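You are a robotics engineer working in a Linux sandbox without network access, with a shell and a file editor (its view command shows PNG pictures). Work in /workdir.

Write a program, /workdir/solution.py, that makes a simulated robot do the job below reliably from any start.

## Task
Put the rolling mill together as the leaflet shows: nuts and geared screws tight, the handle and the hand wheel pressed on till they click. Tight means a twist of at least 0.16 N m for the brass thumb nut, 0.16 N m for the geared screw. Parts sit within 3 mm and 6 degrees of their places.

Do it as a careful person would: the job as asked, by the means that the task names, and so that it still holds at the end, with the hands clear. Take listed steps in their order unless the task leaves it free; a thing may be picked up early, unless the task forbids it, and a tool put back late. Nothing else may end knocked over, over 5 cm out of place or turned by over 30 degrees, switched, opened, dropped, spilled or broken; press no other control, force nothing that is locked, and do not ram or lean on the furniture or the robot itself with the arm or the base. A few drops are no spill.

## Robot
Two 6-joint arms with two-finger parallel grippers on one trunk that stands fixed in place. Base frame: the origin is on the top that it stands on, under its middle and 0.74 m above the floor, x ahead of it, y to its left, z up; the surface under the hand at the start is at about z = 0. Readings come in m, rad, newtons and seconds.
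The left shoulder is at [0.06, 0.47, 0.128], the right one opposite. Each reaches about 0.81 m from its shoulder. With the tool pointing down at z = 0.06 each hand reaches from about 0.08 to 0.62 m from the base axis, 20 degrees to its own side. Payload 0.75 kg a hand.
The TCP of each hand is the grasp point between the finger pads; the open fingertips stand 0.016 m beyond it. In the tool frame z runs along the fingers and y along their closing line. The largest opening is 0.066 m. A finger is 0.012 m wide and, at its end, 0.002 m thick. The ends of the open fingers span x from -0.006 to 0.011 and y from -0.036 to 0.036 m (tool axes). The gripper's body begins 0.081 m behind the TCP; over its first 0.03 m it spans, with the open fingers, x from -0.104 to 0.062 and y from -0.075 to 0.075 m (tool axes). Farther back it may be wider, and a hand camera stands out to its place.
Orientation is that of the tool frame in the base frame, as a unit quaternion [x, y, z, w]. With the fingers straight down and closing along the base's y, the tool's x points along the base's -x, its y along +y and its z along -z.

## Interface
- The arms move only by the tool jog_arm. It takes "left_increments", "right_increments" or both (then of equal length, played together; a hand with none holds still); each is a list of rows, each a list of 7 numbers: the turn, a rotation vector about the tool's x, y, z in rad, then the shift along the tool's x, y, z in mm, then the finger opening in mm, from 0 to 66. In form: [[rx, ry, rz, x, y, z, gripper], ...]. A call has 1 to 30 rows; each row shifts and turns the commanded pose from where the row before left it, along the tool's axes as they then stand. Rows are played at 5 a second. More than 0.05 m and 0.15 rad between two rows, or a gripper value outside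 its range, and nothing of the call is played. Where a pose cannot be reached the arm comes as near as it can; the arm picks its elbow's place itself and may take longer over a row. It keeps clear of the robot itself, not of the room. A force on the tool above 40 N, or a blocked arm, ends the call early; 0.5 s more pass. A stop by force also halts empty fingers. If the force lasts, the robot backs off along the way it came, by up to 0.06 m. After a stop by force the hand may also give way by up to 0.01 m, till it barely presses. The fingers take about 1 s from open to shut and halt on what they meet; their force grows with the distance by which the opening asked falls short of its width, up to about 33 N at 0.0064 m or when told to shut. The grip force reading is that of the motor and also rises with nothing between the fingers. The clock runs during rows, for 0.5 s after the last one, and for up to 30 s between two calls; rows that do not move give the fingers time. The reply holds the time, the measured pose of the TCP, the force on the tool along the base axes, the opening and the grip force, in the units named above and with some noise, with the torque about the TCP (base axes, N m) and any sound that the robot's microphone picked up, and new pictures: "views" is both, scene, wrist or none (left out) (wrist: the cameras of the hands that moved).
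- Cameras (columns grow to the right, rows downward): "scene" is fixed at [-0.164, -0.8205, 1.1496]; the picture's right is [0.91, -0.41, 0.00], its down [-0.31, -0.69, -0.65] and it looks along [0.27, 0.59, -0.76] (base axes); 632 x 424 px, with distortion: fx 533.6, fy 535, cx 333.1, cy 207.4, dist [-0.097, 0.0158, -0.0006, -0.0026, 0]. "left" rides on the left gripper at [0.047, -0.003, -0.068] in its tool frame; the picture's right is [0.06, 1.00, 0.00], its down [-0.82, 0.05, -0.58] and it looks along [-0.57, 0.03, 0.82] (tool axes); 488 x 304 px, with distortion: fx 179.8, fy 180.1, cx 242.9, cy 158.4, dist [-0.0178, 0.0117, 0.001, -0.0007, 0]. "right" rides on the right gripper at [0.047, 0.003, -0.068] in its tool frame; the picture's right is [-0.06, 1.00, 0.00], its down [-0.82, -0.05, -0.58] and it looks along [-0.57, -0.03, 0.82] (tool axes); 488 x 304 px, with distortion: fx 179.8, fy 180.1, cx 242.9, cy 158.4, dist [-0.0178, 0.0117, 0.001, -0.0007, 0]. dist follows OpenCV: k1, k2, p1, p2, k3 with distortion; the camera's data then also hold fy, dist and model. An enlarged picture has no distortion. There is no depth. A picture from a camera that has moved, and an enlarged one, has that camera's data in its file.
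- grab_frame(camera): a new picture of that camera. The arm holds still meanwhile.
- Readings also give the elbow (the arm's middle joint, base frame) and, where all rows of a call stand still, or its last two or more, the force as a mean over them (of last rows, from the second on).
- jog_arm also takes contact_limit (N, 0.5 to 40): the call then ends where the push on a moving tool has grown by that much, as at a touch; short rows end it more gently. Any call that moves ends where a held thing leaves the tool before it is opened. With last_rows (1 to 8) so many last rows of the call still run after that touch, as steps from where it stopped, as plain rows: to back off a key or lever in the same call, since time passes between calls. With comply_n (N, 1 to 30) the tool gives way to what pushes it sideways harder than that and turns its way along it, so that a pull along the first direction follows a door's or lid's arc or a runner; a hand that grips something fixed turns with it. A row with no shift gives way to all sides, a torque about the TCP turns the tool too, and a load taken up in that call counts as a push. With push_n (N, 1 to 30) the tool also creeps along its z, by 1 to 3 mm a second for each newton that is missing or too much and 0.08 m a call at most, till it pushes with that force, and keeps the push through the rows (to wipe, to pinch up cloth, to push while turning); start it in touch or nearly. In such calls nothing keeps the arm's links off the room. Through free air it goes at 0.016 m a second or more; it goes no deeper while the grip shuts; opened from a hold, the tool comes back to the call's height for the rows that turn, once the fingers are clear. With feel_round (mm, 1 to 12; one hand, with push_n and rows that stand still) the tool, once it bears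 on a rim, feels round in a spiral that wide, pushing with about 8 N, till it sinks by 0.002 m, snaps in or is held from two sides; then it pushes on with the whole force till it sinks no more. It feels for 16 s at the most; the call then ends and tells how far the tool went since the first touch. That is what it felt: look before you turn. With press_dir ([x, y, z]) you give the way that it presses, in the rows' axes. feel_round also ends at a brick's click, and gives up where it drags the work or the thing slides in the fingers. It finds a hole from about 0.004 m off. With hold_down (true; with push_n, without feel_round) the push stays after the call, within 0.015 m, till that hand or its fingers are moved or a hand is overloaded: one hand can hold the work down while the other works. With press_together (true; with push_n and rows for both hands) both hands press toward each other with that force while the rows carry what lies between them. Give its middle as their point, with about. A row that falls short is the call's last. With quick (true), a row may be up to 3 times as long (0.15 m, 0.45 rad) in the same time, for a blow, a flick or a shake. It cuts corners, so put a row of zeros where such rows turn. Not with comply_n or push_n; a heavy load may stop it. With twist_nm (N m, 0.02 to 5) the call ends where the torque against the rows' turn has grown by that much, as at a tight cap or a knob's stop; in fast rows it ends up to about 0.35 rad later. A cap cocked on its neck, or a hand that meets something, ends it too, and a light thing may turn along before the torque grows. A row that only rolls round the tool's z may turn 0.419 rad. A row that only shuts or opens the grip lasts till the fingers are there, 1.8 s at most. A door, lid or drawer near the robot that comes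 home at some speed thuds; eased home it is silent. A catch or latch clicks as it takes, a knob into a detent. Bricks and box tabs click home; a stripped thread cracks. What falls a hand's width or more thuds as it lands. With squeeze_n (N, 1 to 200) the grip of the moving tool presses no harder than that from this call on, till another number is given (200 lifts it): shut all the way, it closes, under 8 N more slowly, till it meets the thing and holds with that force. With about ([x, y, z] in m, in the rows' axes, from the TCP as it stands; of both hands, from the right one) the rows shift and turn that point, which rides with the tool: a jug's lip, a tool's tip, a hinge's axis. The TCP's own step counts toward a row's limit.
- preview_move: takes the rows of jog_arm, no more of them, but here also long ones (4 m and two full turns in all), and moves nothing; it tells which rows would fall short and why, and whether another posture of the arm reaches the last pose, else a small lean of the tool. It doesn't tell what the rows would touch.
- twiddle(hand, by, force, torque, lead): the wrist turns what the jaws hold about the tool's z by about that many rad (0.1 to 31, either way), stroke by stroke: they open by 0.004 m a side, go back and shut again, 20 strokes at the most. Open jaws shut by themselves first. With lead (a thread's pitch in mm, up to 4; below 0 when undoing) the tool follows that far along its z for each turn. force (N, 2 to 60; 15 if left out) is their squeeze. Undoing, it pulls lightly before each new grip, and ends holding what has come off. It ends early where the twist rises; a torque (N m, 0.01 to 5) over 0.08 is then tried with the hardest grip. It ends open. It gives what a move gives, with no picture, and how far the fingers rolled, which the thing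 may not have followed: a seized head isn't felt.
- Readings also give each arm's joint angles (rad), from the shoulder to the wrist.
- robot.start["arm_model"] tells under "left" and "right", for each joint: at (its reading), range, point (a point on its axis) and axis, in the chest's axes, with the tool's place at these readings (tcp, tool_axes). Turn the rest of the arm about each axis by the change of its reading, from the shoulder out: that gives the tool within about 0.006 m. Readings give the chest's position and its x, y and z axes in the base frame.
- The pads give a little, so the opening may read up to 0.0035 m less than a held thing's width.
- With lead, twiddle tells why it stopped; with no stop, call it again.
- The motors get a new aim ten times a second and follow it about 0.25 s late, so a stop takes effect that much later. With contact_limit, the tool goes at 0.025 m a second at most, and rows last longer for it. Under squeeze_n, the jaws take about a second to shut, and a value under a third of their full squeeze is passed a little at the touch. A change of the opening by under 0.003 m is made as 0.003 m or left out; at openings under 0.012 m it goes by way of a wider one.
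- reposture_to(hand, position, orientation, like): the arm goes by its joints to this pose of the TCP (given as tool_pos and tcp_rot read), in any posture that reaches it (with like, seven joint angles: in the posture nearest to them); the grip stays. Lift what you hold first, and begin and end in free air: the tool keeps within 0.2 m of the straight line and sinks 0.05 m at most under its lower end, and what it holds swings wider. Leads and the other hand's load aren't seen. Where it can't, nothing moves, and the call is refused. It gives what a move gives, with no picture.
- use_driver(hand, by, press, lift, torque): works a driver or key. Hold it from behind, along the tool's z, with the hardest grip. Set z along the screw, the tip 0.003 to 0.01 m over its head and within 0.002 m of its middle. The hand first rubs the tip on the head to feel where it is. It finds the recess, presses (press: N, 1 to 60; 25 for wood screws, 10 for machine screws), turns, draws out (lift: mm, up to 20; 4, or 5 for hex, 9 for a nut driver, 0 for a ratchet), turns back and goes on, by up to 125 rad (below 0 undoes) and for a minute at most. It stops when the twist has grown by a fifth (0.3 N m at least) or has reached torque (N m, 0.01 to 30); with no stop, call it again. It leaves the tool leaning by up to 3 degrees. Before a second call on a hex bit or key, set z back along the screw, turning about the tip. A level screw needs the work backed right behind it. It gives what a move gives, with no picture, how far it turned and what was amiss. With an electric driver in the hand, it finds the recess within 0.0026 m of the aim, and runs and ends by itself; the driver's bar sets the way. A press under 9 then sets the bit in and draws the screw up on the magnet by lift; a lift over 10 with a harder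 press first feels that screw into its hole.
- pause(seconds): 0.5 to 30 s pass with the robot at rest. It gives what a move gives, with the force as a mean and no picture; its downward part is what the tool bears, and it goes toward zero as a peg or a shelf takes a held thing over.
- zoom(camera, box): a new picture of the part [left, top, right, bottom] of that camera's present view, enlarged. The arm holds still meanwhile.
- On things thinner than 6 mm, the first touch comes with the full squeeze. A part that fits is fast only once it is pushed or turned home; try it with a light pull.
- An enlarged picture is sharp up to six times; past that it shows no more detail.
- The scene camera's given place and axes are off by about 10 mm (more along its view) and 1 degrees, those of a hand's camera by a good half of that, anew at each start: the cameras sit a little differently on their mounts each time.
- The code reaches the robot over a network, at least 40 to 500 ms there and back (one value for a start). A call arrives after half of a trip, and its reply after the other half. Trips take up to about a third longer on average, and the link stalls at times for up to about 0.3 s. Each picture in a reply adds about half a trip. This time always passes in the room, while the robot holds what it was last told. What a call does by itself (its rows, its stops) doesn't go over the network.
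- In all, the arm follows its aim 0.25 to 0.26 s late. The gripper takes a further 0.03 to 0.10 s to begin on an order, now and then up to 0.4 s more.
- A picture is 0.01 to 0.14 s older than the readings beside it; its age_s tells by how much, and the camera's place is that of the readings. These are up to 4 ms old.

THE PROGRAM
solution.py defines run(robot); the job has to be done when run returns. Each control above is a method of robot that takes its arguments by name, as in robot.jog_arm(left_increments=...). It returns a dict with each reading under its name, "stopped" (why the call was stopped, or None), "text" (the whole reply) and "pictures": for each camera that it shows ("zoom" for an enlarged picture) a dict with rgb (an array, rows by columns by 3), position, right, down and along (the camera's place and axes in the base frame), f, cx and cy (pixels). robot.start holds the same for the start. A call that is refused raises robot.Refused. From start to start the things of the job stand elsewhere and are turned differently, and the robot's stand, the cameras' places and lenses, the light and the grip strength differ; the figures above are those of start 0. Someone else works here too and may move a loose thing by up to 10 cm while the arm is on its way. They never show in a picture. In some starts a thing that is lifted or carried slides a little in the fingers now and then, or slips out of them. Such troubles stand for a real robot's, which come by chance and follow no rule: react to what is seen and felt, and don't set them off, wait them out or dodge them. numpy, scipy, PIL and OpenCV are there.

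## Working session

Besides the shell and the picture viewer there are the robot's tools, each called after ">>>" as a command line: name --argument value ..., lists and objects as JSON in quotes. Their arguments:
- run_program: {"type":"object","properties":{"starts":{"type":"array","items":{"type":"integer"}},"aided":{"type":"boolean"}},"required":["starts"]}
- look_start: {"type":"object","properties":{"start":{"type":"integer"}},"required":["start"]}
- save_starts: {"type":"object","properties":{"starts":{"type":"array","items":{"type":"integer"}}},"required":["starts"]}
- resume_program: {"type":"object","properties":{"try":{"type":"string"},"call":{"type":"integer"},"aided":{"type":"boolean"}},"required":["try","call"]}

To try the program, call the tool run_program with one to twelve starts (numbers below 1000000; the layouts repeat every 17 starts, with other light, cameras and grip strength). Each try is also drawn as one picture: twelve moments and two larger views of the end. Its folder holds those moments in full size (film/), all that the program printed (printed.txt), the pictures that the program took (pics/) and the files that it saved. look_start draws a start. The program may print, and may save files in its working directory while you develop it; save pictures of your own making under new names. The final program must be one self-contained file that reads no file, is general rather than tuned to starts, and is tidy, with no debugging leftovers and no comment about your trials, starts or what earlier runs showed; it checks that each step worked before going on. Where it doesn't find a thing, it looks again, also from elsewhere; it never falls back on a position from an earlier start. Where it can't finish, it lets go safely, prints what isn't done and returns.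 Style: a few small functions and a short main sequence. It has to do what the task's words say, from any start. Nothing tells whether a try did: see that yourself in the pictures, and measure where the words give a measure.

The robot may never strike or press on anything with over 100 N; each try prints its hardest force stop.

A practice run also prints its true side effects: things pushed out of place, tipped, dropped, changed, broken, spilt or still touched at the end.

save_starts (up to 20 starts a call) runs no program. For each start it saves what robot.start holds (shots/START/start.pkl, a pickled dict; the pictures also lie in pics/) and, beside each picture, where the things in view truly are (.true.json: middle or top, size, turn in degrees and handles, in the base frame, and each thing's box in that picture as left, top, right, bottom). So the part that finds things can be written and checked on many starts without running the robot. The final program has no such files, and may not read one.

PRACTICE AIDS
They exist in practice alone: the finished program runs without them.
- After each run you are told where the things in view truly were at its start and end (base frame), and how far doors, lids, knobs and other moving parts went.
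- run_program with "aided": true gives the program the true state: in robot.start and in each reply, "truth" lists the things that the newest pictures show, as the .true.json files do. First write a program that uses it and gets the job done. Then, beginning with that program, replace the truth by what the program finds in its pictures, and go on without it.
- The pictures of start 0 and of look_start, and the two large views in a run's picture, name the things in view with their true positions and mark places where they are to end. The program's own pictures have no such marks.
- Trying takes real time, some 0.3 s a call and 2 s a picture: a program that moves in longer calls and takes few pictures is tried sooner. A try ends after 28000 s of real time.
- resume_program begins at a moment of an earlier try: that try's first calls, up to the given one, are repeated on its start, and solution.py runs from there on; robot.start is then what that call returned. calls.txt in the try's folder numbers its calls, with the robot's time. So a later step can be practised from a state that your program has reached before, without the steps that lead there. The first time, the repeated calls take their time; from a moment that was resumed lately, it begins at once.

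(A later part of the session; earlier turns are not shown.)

View /workdir/pics/m.png

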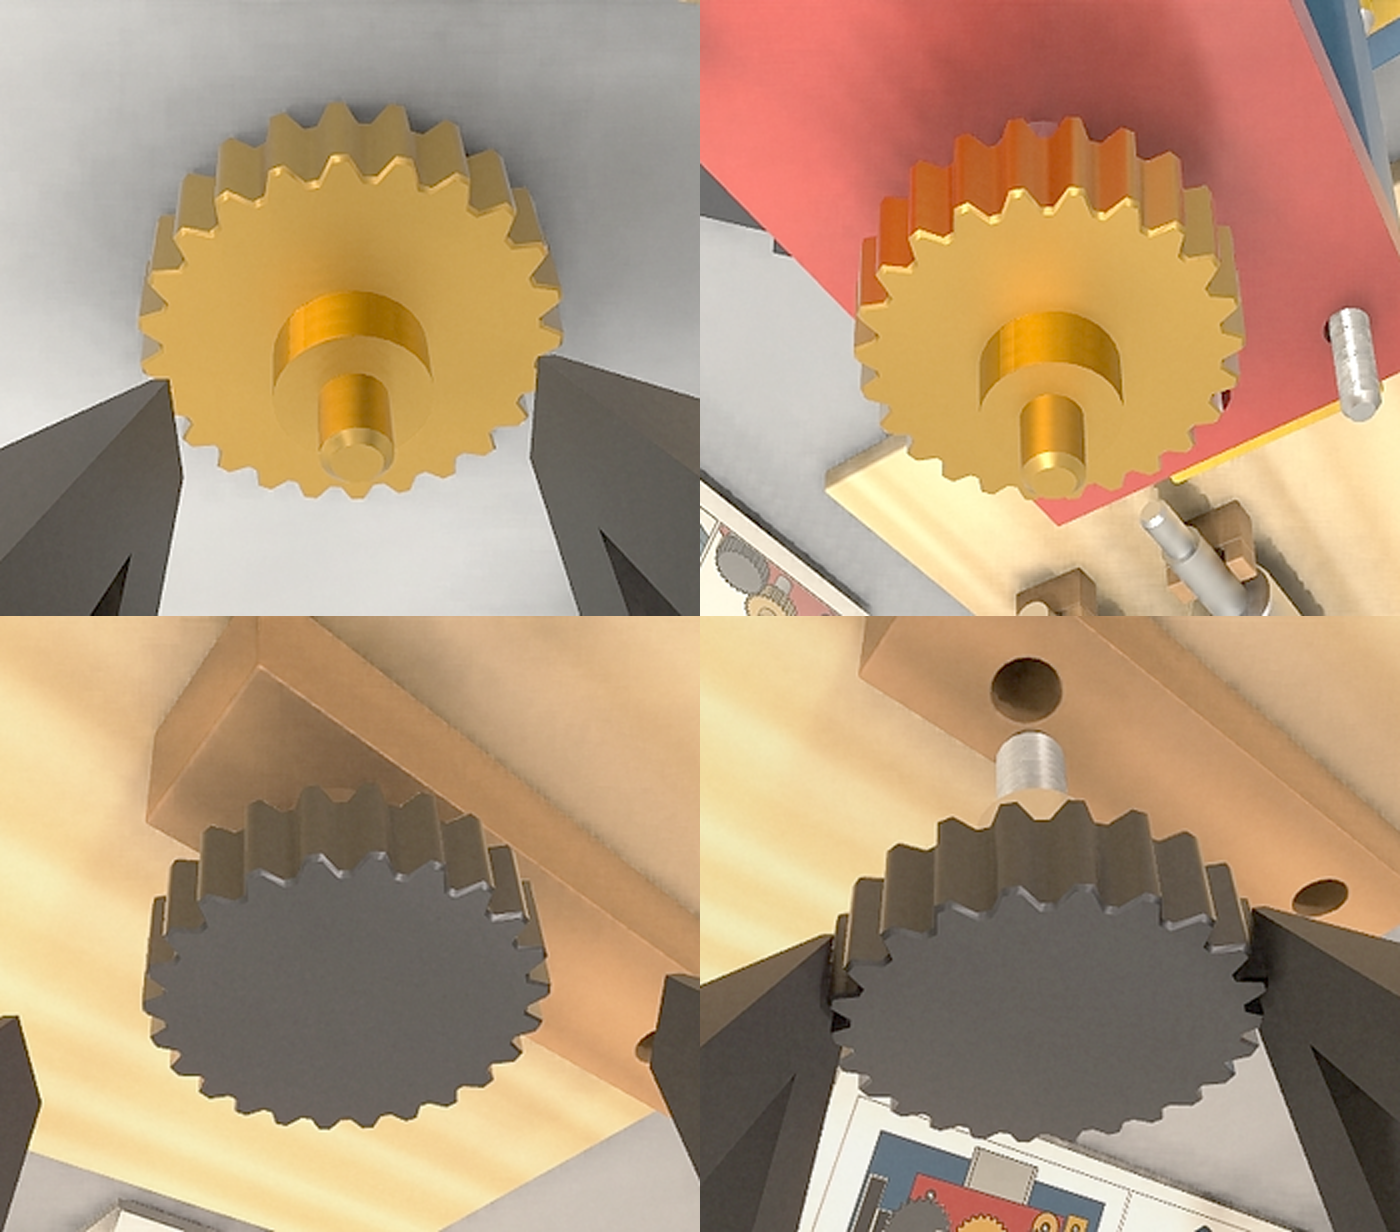

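```bash
cd /workdir; ls; wc -l dev/*.py
```

```text
dev
montage.py
pics
runs
shots
solution.py
start0
   173 dev/arm.py
    20 dev/cal1.py
    25 dev/cal2.py
   101 dev/calib.py
    28 dev/devlib.py
    19 dev/dry.py
    14 dev/e1.py
    17 dev/e2.py
    33 dev/e3.py
    28 dev/e4.py
    21 dev/e5.py
    40 dev/e6.py
    81 dev/e7.py
    68 dev/explore_lib.py
    19 dev/fr1.py
    47 dev/geom.py
   152 dev/grasp.py
    91 dev/harness.py
     8 dev/head.py
    31 dev/kin.py
    25 dev/kin2.py
    71 dev/kinds.py
    51 dev/kinem.py
    52 dev/lib.py
    23 dev/logger.py
    21 dev/m_blocks.py
    48 dev/m_board.py
    32 dev/m_fing.py
    23 dev/m_frame.py
    28 dev/m_han.py
    15 dev/m_leaf.py
    55 dev/m_rest.py
    45 dev/meas2.py
    56 dev/measure.py
    23 dev/mock.py
   184 dev/parts.py
   213 dev/plan.py
    13 dev/plot.py
    20 dev/sag.py
    24 dev/sag2.py
   129 dev/shape.py
    16 dev/showlog.py
    50 dev/sight.py
   121 dev/start.py
    32 dev/steps.py
   164 dev/survey.py
     9 dev/sv.py
    10 dev/t1.py
    10 dev/t2.py
    21 dev/t3.py
    14 dev/t4.py
    11 dev/t5.py
    23 dev/tp.py
   138 dev/view.py
   130 dev/world.py
    55 dev/x1.py
    21 dev/x2.py
  2992 total
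```

```bash
cd /workdir/dev; cat head.py geom.py kinem.py shape.py view.py
```

```text
import functools
import itertools

import cv2
import numpy as np
from scipy.spatial import ConvexHull
from scipy.spatial.transform import Rotation

# ---------------------------------------------------------------- poses (4 x 4 matrices, millimetres)

X, Y, Z = np.eye(3)


def pose(at=(0, 0, 0), turn=None):
    T = np.eye(4)
    T[:3, 3] = at
    if turn is not None:
        T[:3, :3] = turn
    return T


def spin(axis, degrees):
    return pose(turn=Rotation.from_rotvec(np.radians(degrees) * np.asarray(axis, float)).as_matrix())


def shift(x=0.0, y=0.0, z=0.0):
    return pose((x, y, z))


def inv(T):
    return pose(-T[:3, :3].T @ T[:3, 3], T[:3, :3].T)


def apply(T, points):
    return np.asarray(points, float) @ T[:3, :3].T + T[:3, 3]


def nudge(step):
    """The pose of a step: a shift, then a rotation vector."""
    return pose(step[:3], cv2.Rodrigues(np.asarray(step[3:], float))[0])


def step_of(T):
    return np.r_[T[:3, 3], Rotation.from_matrix(T[:3, :3]).as_rotvec()]


def unit(v):
    v = np.asarray(v, float)
    return v / (np.linalg.norm(v, axis=-1, keepdims=True) + 1e-12)


def angle(a, b):
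    return np.degrees(np.arccos(np.clip(unit(a) @ unit(b), -1, 1)))


# ---------------------------------------------------------------- the arms' kinematics

UPPER_ARM, FOREARM, HAND = np.array([59.55, 0, 300]), 300.0, 199.8
LOW = np.array([-3.0, -1.7, 0.2, -3.0, -1.8, -2.95])
HIGH = np.array([3.0, 1.2, 2.9, 3.0, 2.15, 2.95])


def turns(axis, angles):
    """Rotation matrices about the y axis (1) or the z axis (2)."""
    R = np.zeros(np.shape(angles) + (3, 3))
    a, b = (axis + 1) % 3, (axis + 2) % 3
    R[..., axis, axis], R[..., a, a], R[..., b, b] = 1, np.cos(angles), np.cos(angles)
    R[..., b, a], R[..., a, b] = np.sin(angles), -np.sin(angles)
    return R


def shoulder(side):
    return np.array([60.0, 470.0 * side, 128.0])


def forward(q, side):
    """Tool poses and elbow places for joint angles; side is 1 for the left arm and -1 for the right."""
    q = np.moveaxis(np.asarray(q, float), -1, 0)
    upper = turns(2, -side * q[0]) @ turns(1, q[1])
    fore = upper @ turns(1, q[2])
    T = np.zeros(q.shape[1:] + (4, 4))
    T[..., :3, :3] = fore @ turns(2, -side * q[3]) @ turns(1, q[4]) @ turns(2, -side * q[5])
    elbow = shoulder(side) + upper @ UPPER_ARM
    T[..., :3, 3], T[..., 3, 3] = elbow + FOREARM * fore[..., 2] + HAND * T[..., :3, 2], 1
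    return T, elbow


def backward(T, side):
    """Joint angles for tool poses (elbow up, wrist bent down), and how far the wrist is from the shoulder."""
    w = T[..., :3, 3] - HAND * T[..., :3, 2] - shoulder(side)
    upper, kink, far = np.linalg.norm(UPPER_ARM), np.arctan2(UPPER_ARM[0], UPPER_ARM[2]), np.linalg.norm(w, axis=-1)
    bend = np.arccos(np.clip((far ** 2 - upper ** 2 - FOREARM ** 2) / (2 * upper * FOREARM), -1, 1))
    heading = np.arctan2(w[..., 1], w[..., 0])
    lean = np.arctan2(np.hypot(w[..., 0], w[..., 1]), w[..., 2]) - np.arctan2(FOREARM * np.sin(bend), upper + FOREARM * np.cos(bend))
    R = np.swapaxes(turns(2, heading) @ turns(1, lean + bend), -1, -2) @ T[..., :3, :3]
    return np.stack([-side * heading, lean - kink, bend + kink, -side * np.arctan2(R[..., 1, 2], R[..., 0, 2]),
                     np.arccos(np.clip(R[..., 2, 2], -1, 1)), -side * np.arctan2(R[..., 2, 1], -R[..., 2, 0])], -1), far


def jacobian(q, side):
    """The tool's step, in its own axes, for each radian of each joint."""
    T = forward(q + 1e-5 * np.vstack([np.zeros(6), np.eye(6)]), side)[0]
    D = inv(T[0]) @ T[1:]
    return np.c_[D[:, :3, 3], D[:, 2, 1], D[:, 0, 2], D[:, 1, 0]].T / 1e-5


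# ---------------------------------------------------------------- shapes and their edges

class Shape:
    """A thing as convex solids, which hide what lies behind them, and the edges that a picture shows."""

    def __init__(self, pitch=1.5):
        self.pitch, self.solids, self.barrels, self.stack = pitch, [], [], ((), ())
        self.points, self.tangents = np.zeros((0, 3)), np.zeros((0, 3))

    def count(self, length):
        return max(1, int(round(length / self.pitch)))

    def edge(self, points, tangents):
        self.points = np.vstack([self.points, points])
        self.tangents = np.vstack([self.tangents, np.broadcast_to(unit(tangents), points.shape)])

    def path(self, *corners):
        for a, b in zip(np.array(corners[:-1], float), np.array(corners[1:], float)):
            n = self.count(np.linalg.norm(b - a))
            self.edge(a + np.outer((np.arange(n) + 0.5) / n, b - a), b - a)

    def ring(self, centre, radius, axis=2, arc=(0, 360)):
        u, v = np.eye(3)[(axis + 1) % 3], np.eye(3)[(axis + 2) % 3]
        n = self.count(radius * np.radians(arc[1] - arc[0]))
        t = np.radians(arc[0] + (np.arange(n)[:, None] + 0.5) / n * (arc[1] - arc[0]))
        self.edge(centre + radius * (np.cos(t) * u + np.sin(t) * v), np.cos(t) * v - np.sin(t) * u)

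    def box(self, x, y, z, edges=True):
        low, high = np.sort([x, y, z], axis=1).T
        self.solids.append(np.c_[np.vstack([np.eye(3), -np.eye(3)]), np.r_[-high, low]])
        for axis in range(3 if edges else 0):
            for a, b in itertools.product((low, high), repeat=2):
                ends = np.array([low, high], float)
                ends[:, axis - 1], ends[:, axis - 2] = a[axis - 1], b[axis - 2]
                self.path(*ends)

    def rod(self, radius, span, axis=2, at=(0, 0, 0), edges=True):
        w, u, v = np.roll(np.eye(3), -axis, axis=0)
        a, b = (np.array(at) + w * s for s in sorted(span))
        t = np.arange(12)[:, None] * np.pi / 6
        sides = np.cos(t) * u + np.sin(t) * v
        self.solids.append(np.vstack([np.c_[sides, -sides @ a - 0.96 * radius], [*w, -w @ b], [*-w, w @ a]]))
        if edges:
            self.ring(a, radius, axis)
            self.ring(b, radius, axis)
            n = self.count(abs(span[1] - span[0]))
            self.barrels.append((a + np.outer((np.arange(n) + 0.5) / n, b - a), w, radius))

    def hull(self, corners):
        self.solids.append(np.unique(ConvexHull(corners).equations.round(5), axis=0))

    def skin(self):
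        """Points all over the shape's edges and round sides."""
        sides = [line[::2] + a * radius * u for line, w, radius in self.barrels for a in (-1, 1) for u in np.linalg.svd(w[None])[2][1:]]
        points = np.vstack([self.points, *sides])
        return points[np.unique(np.round(points / 3), axis=0, return_index=True)[1]]

    def bounds(self):
        return np.array([self.skin.min(0), self.skin.max(0)])

    def ball(self):
        """The middle and the radius of a ball round the shape."""
        middle = self.bounds.mean(0)
        return middle, np.linalg.norm(self.skin - middle, axis=1).max()

    def add(self, other, T):
        """Take in another shape that stands at the pose T."""
        self.solids += [planes @ inv(T) for planes in other.solids]
        self.barrels += [(apply(T, line), T[:3, :3] @ w, r) for line, w, r in other.barrels]
        self.edge(apply(T, other.points), other.tangents @ T[:3, :3].T)
        return self

    def stacked(self):
        """All planes of all solids, and the row at which each solid begins."""
        if len(self.stack[1]) != len(self.solids):
            self.stack = np.vstack(self.solids).astype(np.float32), np.cumsum([0] + [len(s) for s in self.solids[:-1]])
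        return self.stack

    def depth(self, points):
        """How far the points lie inside the shape (below zero: outside)."""
        planes, starts = self.stacked()
        return -np.maximum.reduceat(planes[:, :3] @ points.T.astype(np.float32) + planes[:, 3:], starts).min(0)

    def gap(self, other, T, most=30.0):
        """About how far another shape, standing at T, is from this one; below zero where they overlap."""
        ways = ((self, other, T), (other, self, inv(T)))
        for a, b, where in ways:
            middle = apply(where, b.ball[0])
            if np.linalg.norm(middle - np.clip(middle, *a.bounds)) > b.ball[1] + most:
                return most
        for a, b, where in ways:
            points = apply(where, b.skin)
            points = points[((points > a.bounds[0] - most - 2) & (points < a.bounds[1] + most + 2)).all(1)]
            if len(points):
                most = min(most, -float(a.depth(points).max()))
        return most

    def hides(self, points, eye):
        """Which of the points the shape hides from the eye."""
        planes, starts = self.stacked()
        near = points.astype(np.float32) @ planes[:, :3].T + planes[:, 3] + np.float32(0.08)
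        fall = near - (planes[:, :3] @ eye + planes[:, 3]).astype(np.float32)
        cross = near / np.where(np.abs(fall) < 1e-6, np.float32(1e-6), fall)
        enter = np.maximum.reduceat(np.where(fall > -1e-6, cross, np.float32(0)), starts, axis=1)
        leave = np.minimum.reduceat(np.where(fall > -1e-6, np.float32(1), cross), starts, axis=1)
        return (np.maximum(enter, 0) < np.minimum(leave, 1)).any(1)

    def drop_seams(self):
        """Forget the edges along which two solids meet flush."""
        u = unit(np.cross(self.tangents, np.where(np.abs(self.tangents[:, 2:]) > 0.9, X, Z)))
        v = np.cross(self.tangents, u)
        inside = sum(self.depth(self.points + 0.2 * (a * u + b * v)) > 0 for a in (-1, 1) for b in (-1, 1))
        self.points, self.tangents = self.points[inside % 2 == 1], self.tangents[inside % 2 == 1]

    def outline(self, eye):
        """All edge points and their directions, with the outlines of round bodies as seen from the eye."""
        points, tangents = [self.points], [self.tangents]
        for line, w, radius in self.barrels:
            out = eye - line[0] - w * ((eye - line[0]) @ w)
            c = radius / max(np.linalg.norm(out), 1e-6)
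            for side in ((-1, 1) if c < 0.9 else ()):
                points.append(line + radius * (c * unit(out) + side * np.sqrt(1 - c * c) * np.cross(w, unit(out))))
                tangents.append(np.tile(w, (len(line), 1)))
        return np.vstack(points), np.vstack(tangents)


# ---------------------------------------------------------------- pictures, and shapes fitted to them

class View:
    """A picture without distortion. Poses called `seen` lead from a thing's axes to the camera's."""

    def __init__(self, picture, arm=None):
        rgb, self.f = picture['rgb'], float(picture['f'])
        self.centre = np.array([picture['cx'], picture['cy']], float)
        if arm:
            self.arm, self.q, self.width = arm, arm.q, arm.width
        self.rgb, self.size = rgb, np.array(rgb.shape[1::-1])
        self.tone = cv2.GaussianBlur(np.sqrt(rgb.astype(np.float32) + 6) * 16, (0, 0), 0.7)
        self.maps = {}

    @staticmethod
    def any():
        """A blank picture of a hand's camera, to tell what it would show."""
        view = View(dict(rgb=np.zeros((1, 1, 3)), f=180, cx=243, cy=158))
        view.size = np.array([488, 304])
        return view

    def project(self, points):
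        return self.centre + self.f * points[..., :2] / np.maximum(points[..., 2:], 1.0)

    @property
    def camera(self):
        return forward(self.q + self.arm.errors[:6], self.arm.side)[0] @ self.arm.mount

    def blockers(self, things):
        """The fingers and these things, as (shape, seen)."""
        back = inv(self.camera)
        return [(finger_shape(self.width, edges=False), inv(self.arm.mount))] + [(thing.kind.shape, back @ thing.pose) for thing in things]

    def shows(self, points, margin=3):
        pixels = self.project(points)
        return (points[..., 2] > 10) & (pixels > margin).all(-1) & (pixels < self.size - 1 - margin).all(-1)

    def edges(self, shape, seen, others=(), most=600):
        """The shape's edge points that are in sight; others are (shape, seen) of things that may hide it."""
        eye = inv(seen)[:3, 3]
        points, tangents = shape.outline(eye)
        keep = np.flatnonzero(self.shows(apply(seen, points)))
        keep = keep[np.linspace(0, len(keep) - 1, min(len(keep), 2 * most)).astype(int)]
        keep = keep[np.abs((unit(points[keep] - eye) * tangents[keep]).sum(1)) < 0.985]
        for other, where in [(shape, seen), *others]:
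            if len(keep) and other.solids:
                keep = keep[~other.hides(apply(inv(where) @ seen, points[keep]), inv(where)[:3, 3])]
        return points[keep], tangents[keep]

    def trace(self, points, tangents, seen):
        """Pixels of edge points, and the normals of the edges in the picture."""
        pixels = self.project(apply(seen, points))
        along = unit(self.project(apply(seen, points + 0.1 * tangents)) - pixels)
        return pixels, along[:, ::-1] * [-1, 1]

    def has_colour(self, kind, seen, others=()):
        """Whether the outline of a thing is filled with the colour of its kind."""
        shape, pixels = kind.shape, self.project(apply(seen, kind.shape.skin))
        if kind.colour is None or not self.shows(apply(seen, shape.ball[0]), -20):
            return kind.colour is None
        pixels = pixels.min(0) + np.ptp(pixels, axis=0) * (np.indices((16, 16)).reshape(2, -1).T + 0.5) / 16
        rays = unit(np.c_[(pixels - self.centre) / self.f, np.ones(len(pixels))])
        keep = self.shows(2000 * rays) & shape.hides(apply(inv(seen), 2000 * rays), inv(seen)[:3, 3])
        for other, where in others:
            before = rays * (np.linalg.norm(apply(seen, shape.ball[0])) - shape.ball[1] / 2)
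            keep &= ~other.hides(apply(inv(where), before), inv(where)[:3, 3])
        if keep.sum() < 20:
            return False
        r, g, b = np.log(self.rgb[tuple(pixels[keep].astype(int).T[::-1])] + 10.0).T
        warm, red = np.percentile(r - b, 60), np.median(r - g)
        light = np.percentile(g, 35) - np.log(np.median(self.rgb[::4, ::4, 1]) + 10.0)
        return {'brass': red < 0.65 and (warm > 0.55 or np.percentile(r, 50) > 5.55), 'red': red > 0.45, 'blue': warm < -0.1,
                'black': warm < 0.35 and light < -0.05, 'steel': warm < 0.42 and light > -0.5}[kind.colour]

    def edge_maps(self, scale, floor=2.0):
        """For each of eight directions, how clearly an edge runs that way near each pixel of a smaller copy."""
        if scale not in self.maps:
            small = cv2.resize(self.tone, None, fx=1 / scale, fy=1 / scale, interpolation=cv2.INTER_AREA)
            gx, gy = cv2.Sobel(small, -1, 1, 0) / 8, cv2.Sobel(small, -1, 0, 1) / 8
            xx, yy, xy = (gx * gx).sum(2), (gy * gy).sum(2), (gx * gy).sum(2)
            power, way = xx + yy, np.arctan2(2 * xy, xx - yy) / 2
            clear = power / (power + 0.5 * cv2.blur(power, (7, 7)) + 4 * np.median(power) + floor)
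            maps = [(clear * np.cos(way - k * np.pi / 8) ** 12).astype(np.float32) for k in range(8)]
            self.maps[scale] = np.array([cv2.GaussianBlur(cv2.dilate(m, np.ones((2, 2))), (0, 0), 0.8) for m in maps])
        return self.maps[scale]

    def slide(self, points, tangents, seen, reach, scale):
        """Slide the edges over the picture by up to `reach` pixels: the best score and the pose that gives it."""
        maps, r = self.edge_maps(scale), int(np.ceil(reach / scale))
        if (scale, r) not in self.maps:
            self.maps[scale, r] = np.pad(maps, ((0, 0), (r, r), (r, r)), constant_values=0.15)
        pixels, normals = self.trace(points, tangents, seen)
        ways = np.round(np.arctan2(normals[:, 1], normals[:, 0]) * 8 / np.pi).astype(int) % 8
        cells = np.clip(np.round((pixels + 0.5) / scale).astype(int), 0, np.array(maps.shape[:0:-1]) - 1)
        windows = np.lib.stride_tricks.sliding_window_view(self.maps[scale, r], (2 * r + 1, 2 * r + 1), (1, 2))
        score = windows[ways, cells[:, 1], cells[:, 0]].mean(0)
        row, column = np.unravel_index(score.argmax(), score.shape)
        middle = apply(seen, points.mean(0))
        moved = middle + np.array([column - r, row - r, 0]) * scale * middle[2] / self.f
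        return score.max(), nudge(np.r_[0, 0, 0, np.cross(unit(middle), unit(moved))]) @ seen

    def crossings(self, pixels, normals, reach):
        """Along each normal: the places of the colour steps within reach, and their strengths."""
        s = np.arange(-reach - 2, reach + 3, dtype=np.float32)
        along = normals[:, ::-1] * [1, -1]
        profile = 0
        for t in (-1.5, 0, 1.5):
            grid = ((pixels + t * along)[:, None] + s[:, None] * normals[:, None]).astype(np.float32)
            profile = profile + cv2.remap(self.tone, grid[..., 0], grid[..., 1], cv2.INTER_LINEAR, borderMode=cv2.BORDER_REPLICATE) / 3
        rise = np.linalg.norm(profile[:, 2:] - profile[:, :-2], axis=2) / 2
        a, b, c = rise[:, :-2], rise[:, 1:-1], rise[:, 2:]
        floor = 1.0 + 2.0 * np.median(rise)
        strength = np.where((b > a) & (b >= c), b * b / (b * b + floor ** 2 + 0.1 * b.max(1, keepdims=True) ** 2), 0)
        return s[2:-2] + np.clip(0.5 * (a - c) / np.minimum(a - 2 * b + c, -1e-6), -0.5, 0.5), strength

    def fit(self, shape, seen, spread, others=(), reaches=(8, 4, 2.5), prior=None):
        """Pull the shape's edges onto the picture's. `spread` is the covariance of the prior, as a step in the
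        shape's axes. Gives the pose, the information that the picture adds and the share of edges that were met."""
        prior, stiff = seen if prior is None else prior, np.linalg.inv(spread)
        for reach in reaches:
            points, tangents = self.edges(shape, seen, others)
            if len(points) < 12:
                return seen, np.zeros((6, 6)), 0.0
            pixels, normals = self.trace(points, tangents, seen)
            places, strength = self.crossings(pixels, normals, int(np.ceil(reach)) + 1)
            for width in np.geomspace(reach * 0.6, max(reach * 0.25, 0.7), 4):
                inside = apply(seen, points)
                gaps = places - ((self.project(inside) - pixels) * normals).sum(1, keepdims=True)
                votes = strength / (1 + (gaps / width) ** 2) ** 2
                pick = np.arange(len(points)), votes.argmax(1)
                slope = np.c_[normals, -(normals * inside[:, :2]).sum(1) / inside[:, 2]] * self.f / inside[:, 2:] @ seen[:3, :3]
                J = np.c_[slope, np.cross(points, slope)]
                weights = votes[pick] * min(1, 40 / len(points)) / max(0.7, 0.15 * self.f / inside[:, 2].mean()) ** 2
                info = J.T * weights @ J
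                seen = seen @ nudge(np.linalg.solve(info + stiff, J.T * weights @ gaps[pick] - stiff @ step_of(inv(prior) @ seen)))
        return seen, info, float(np.mean((strength * (np.abs(gaps) < max(1.2, 0.3 * self.f / inside[:, 2].mean()))).max(1) > 0.35))
```

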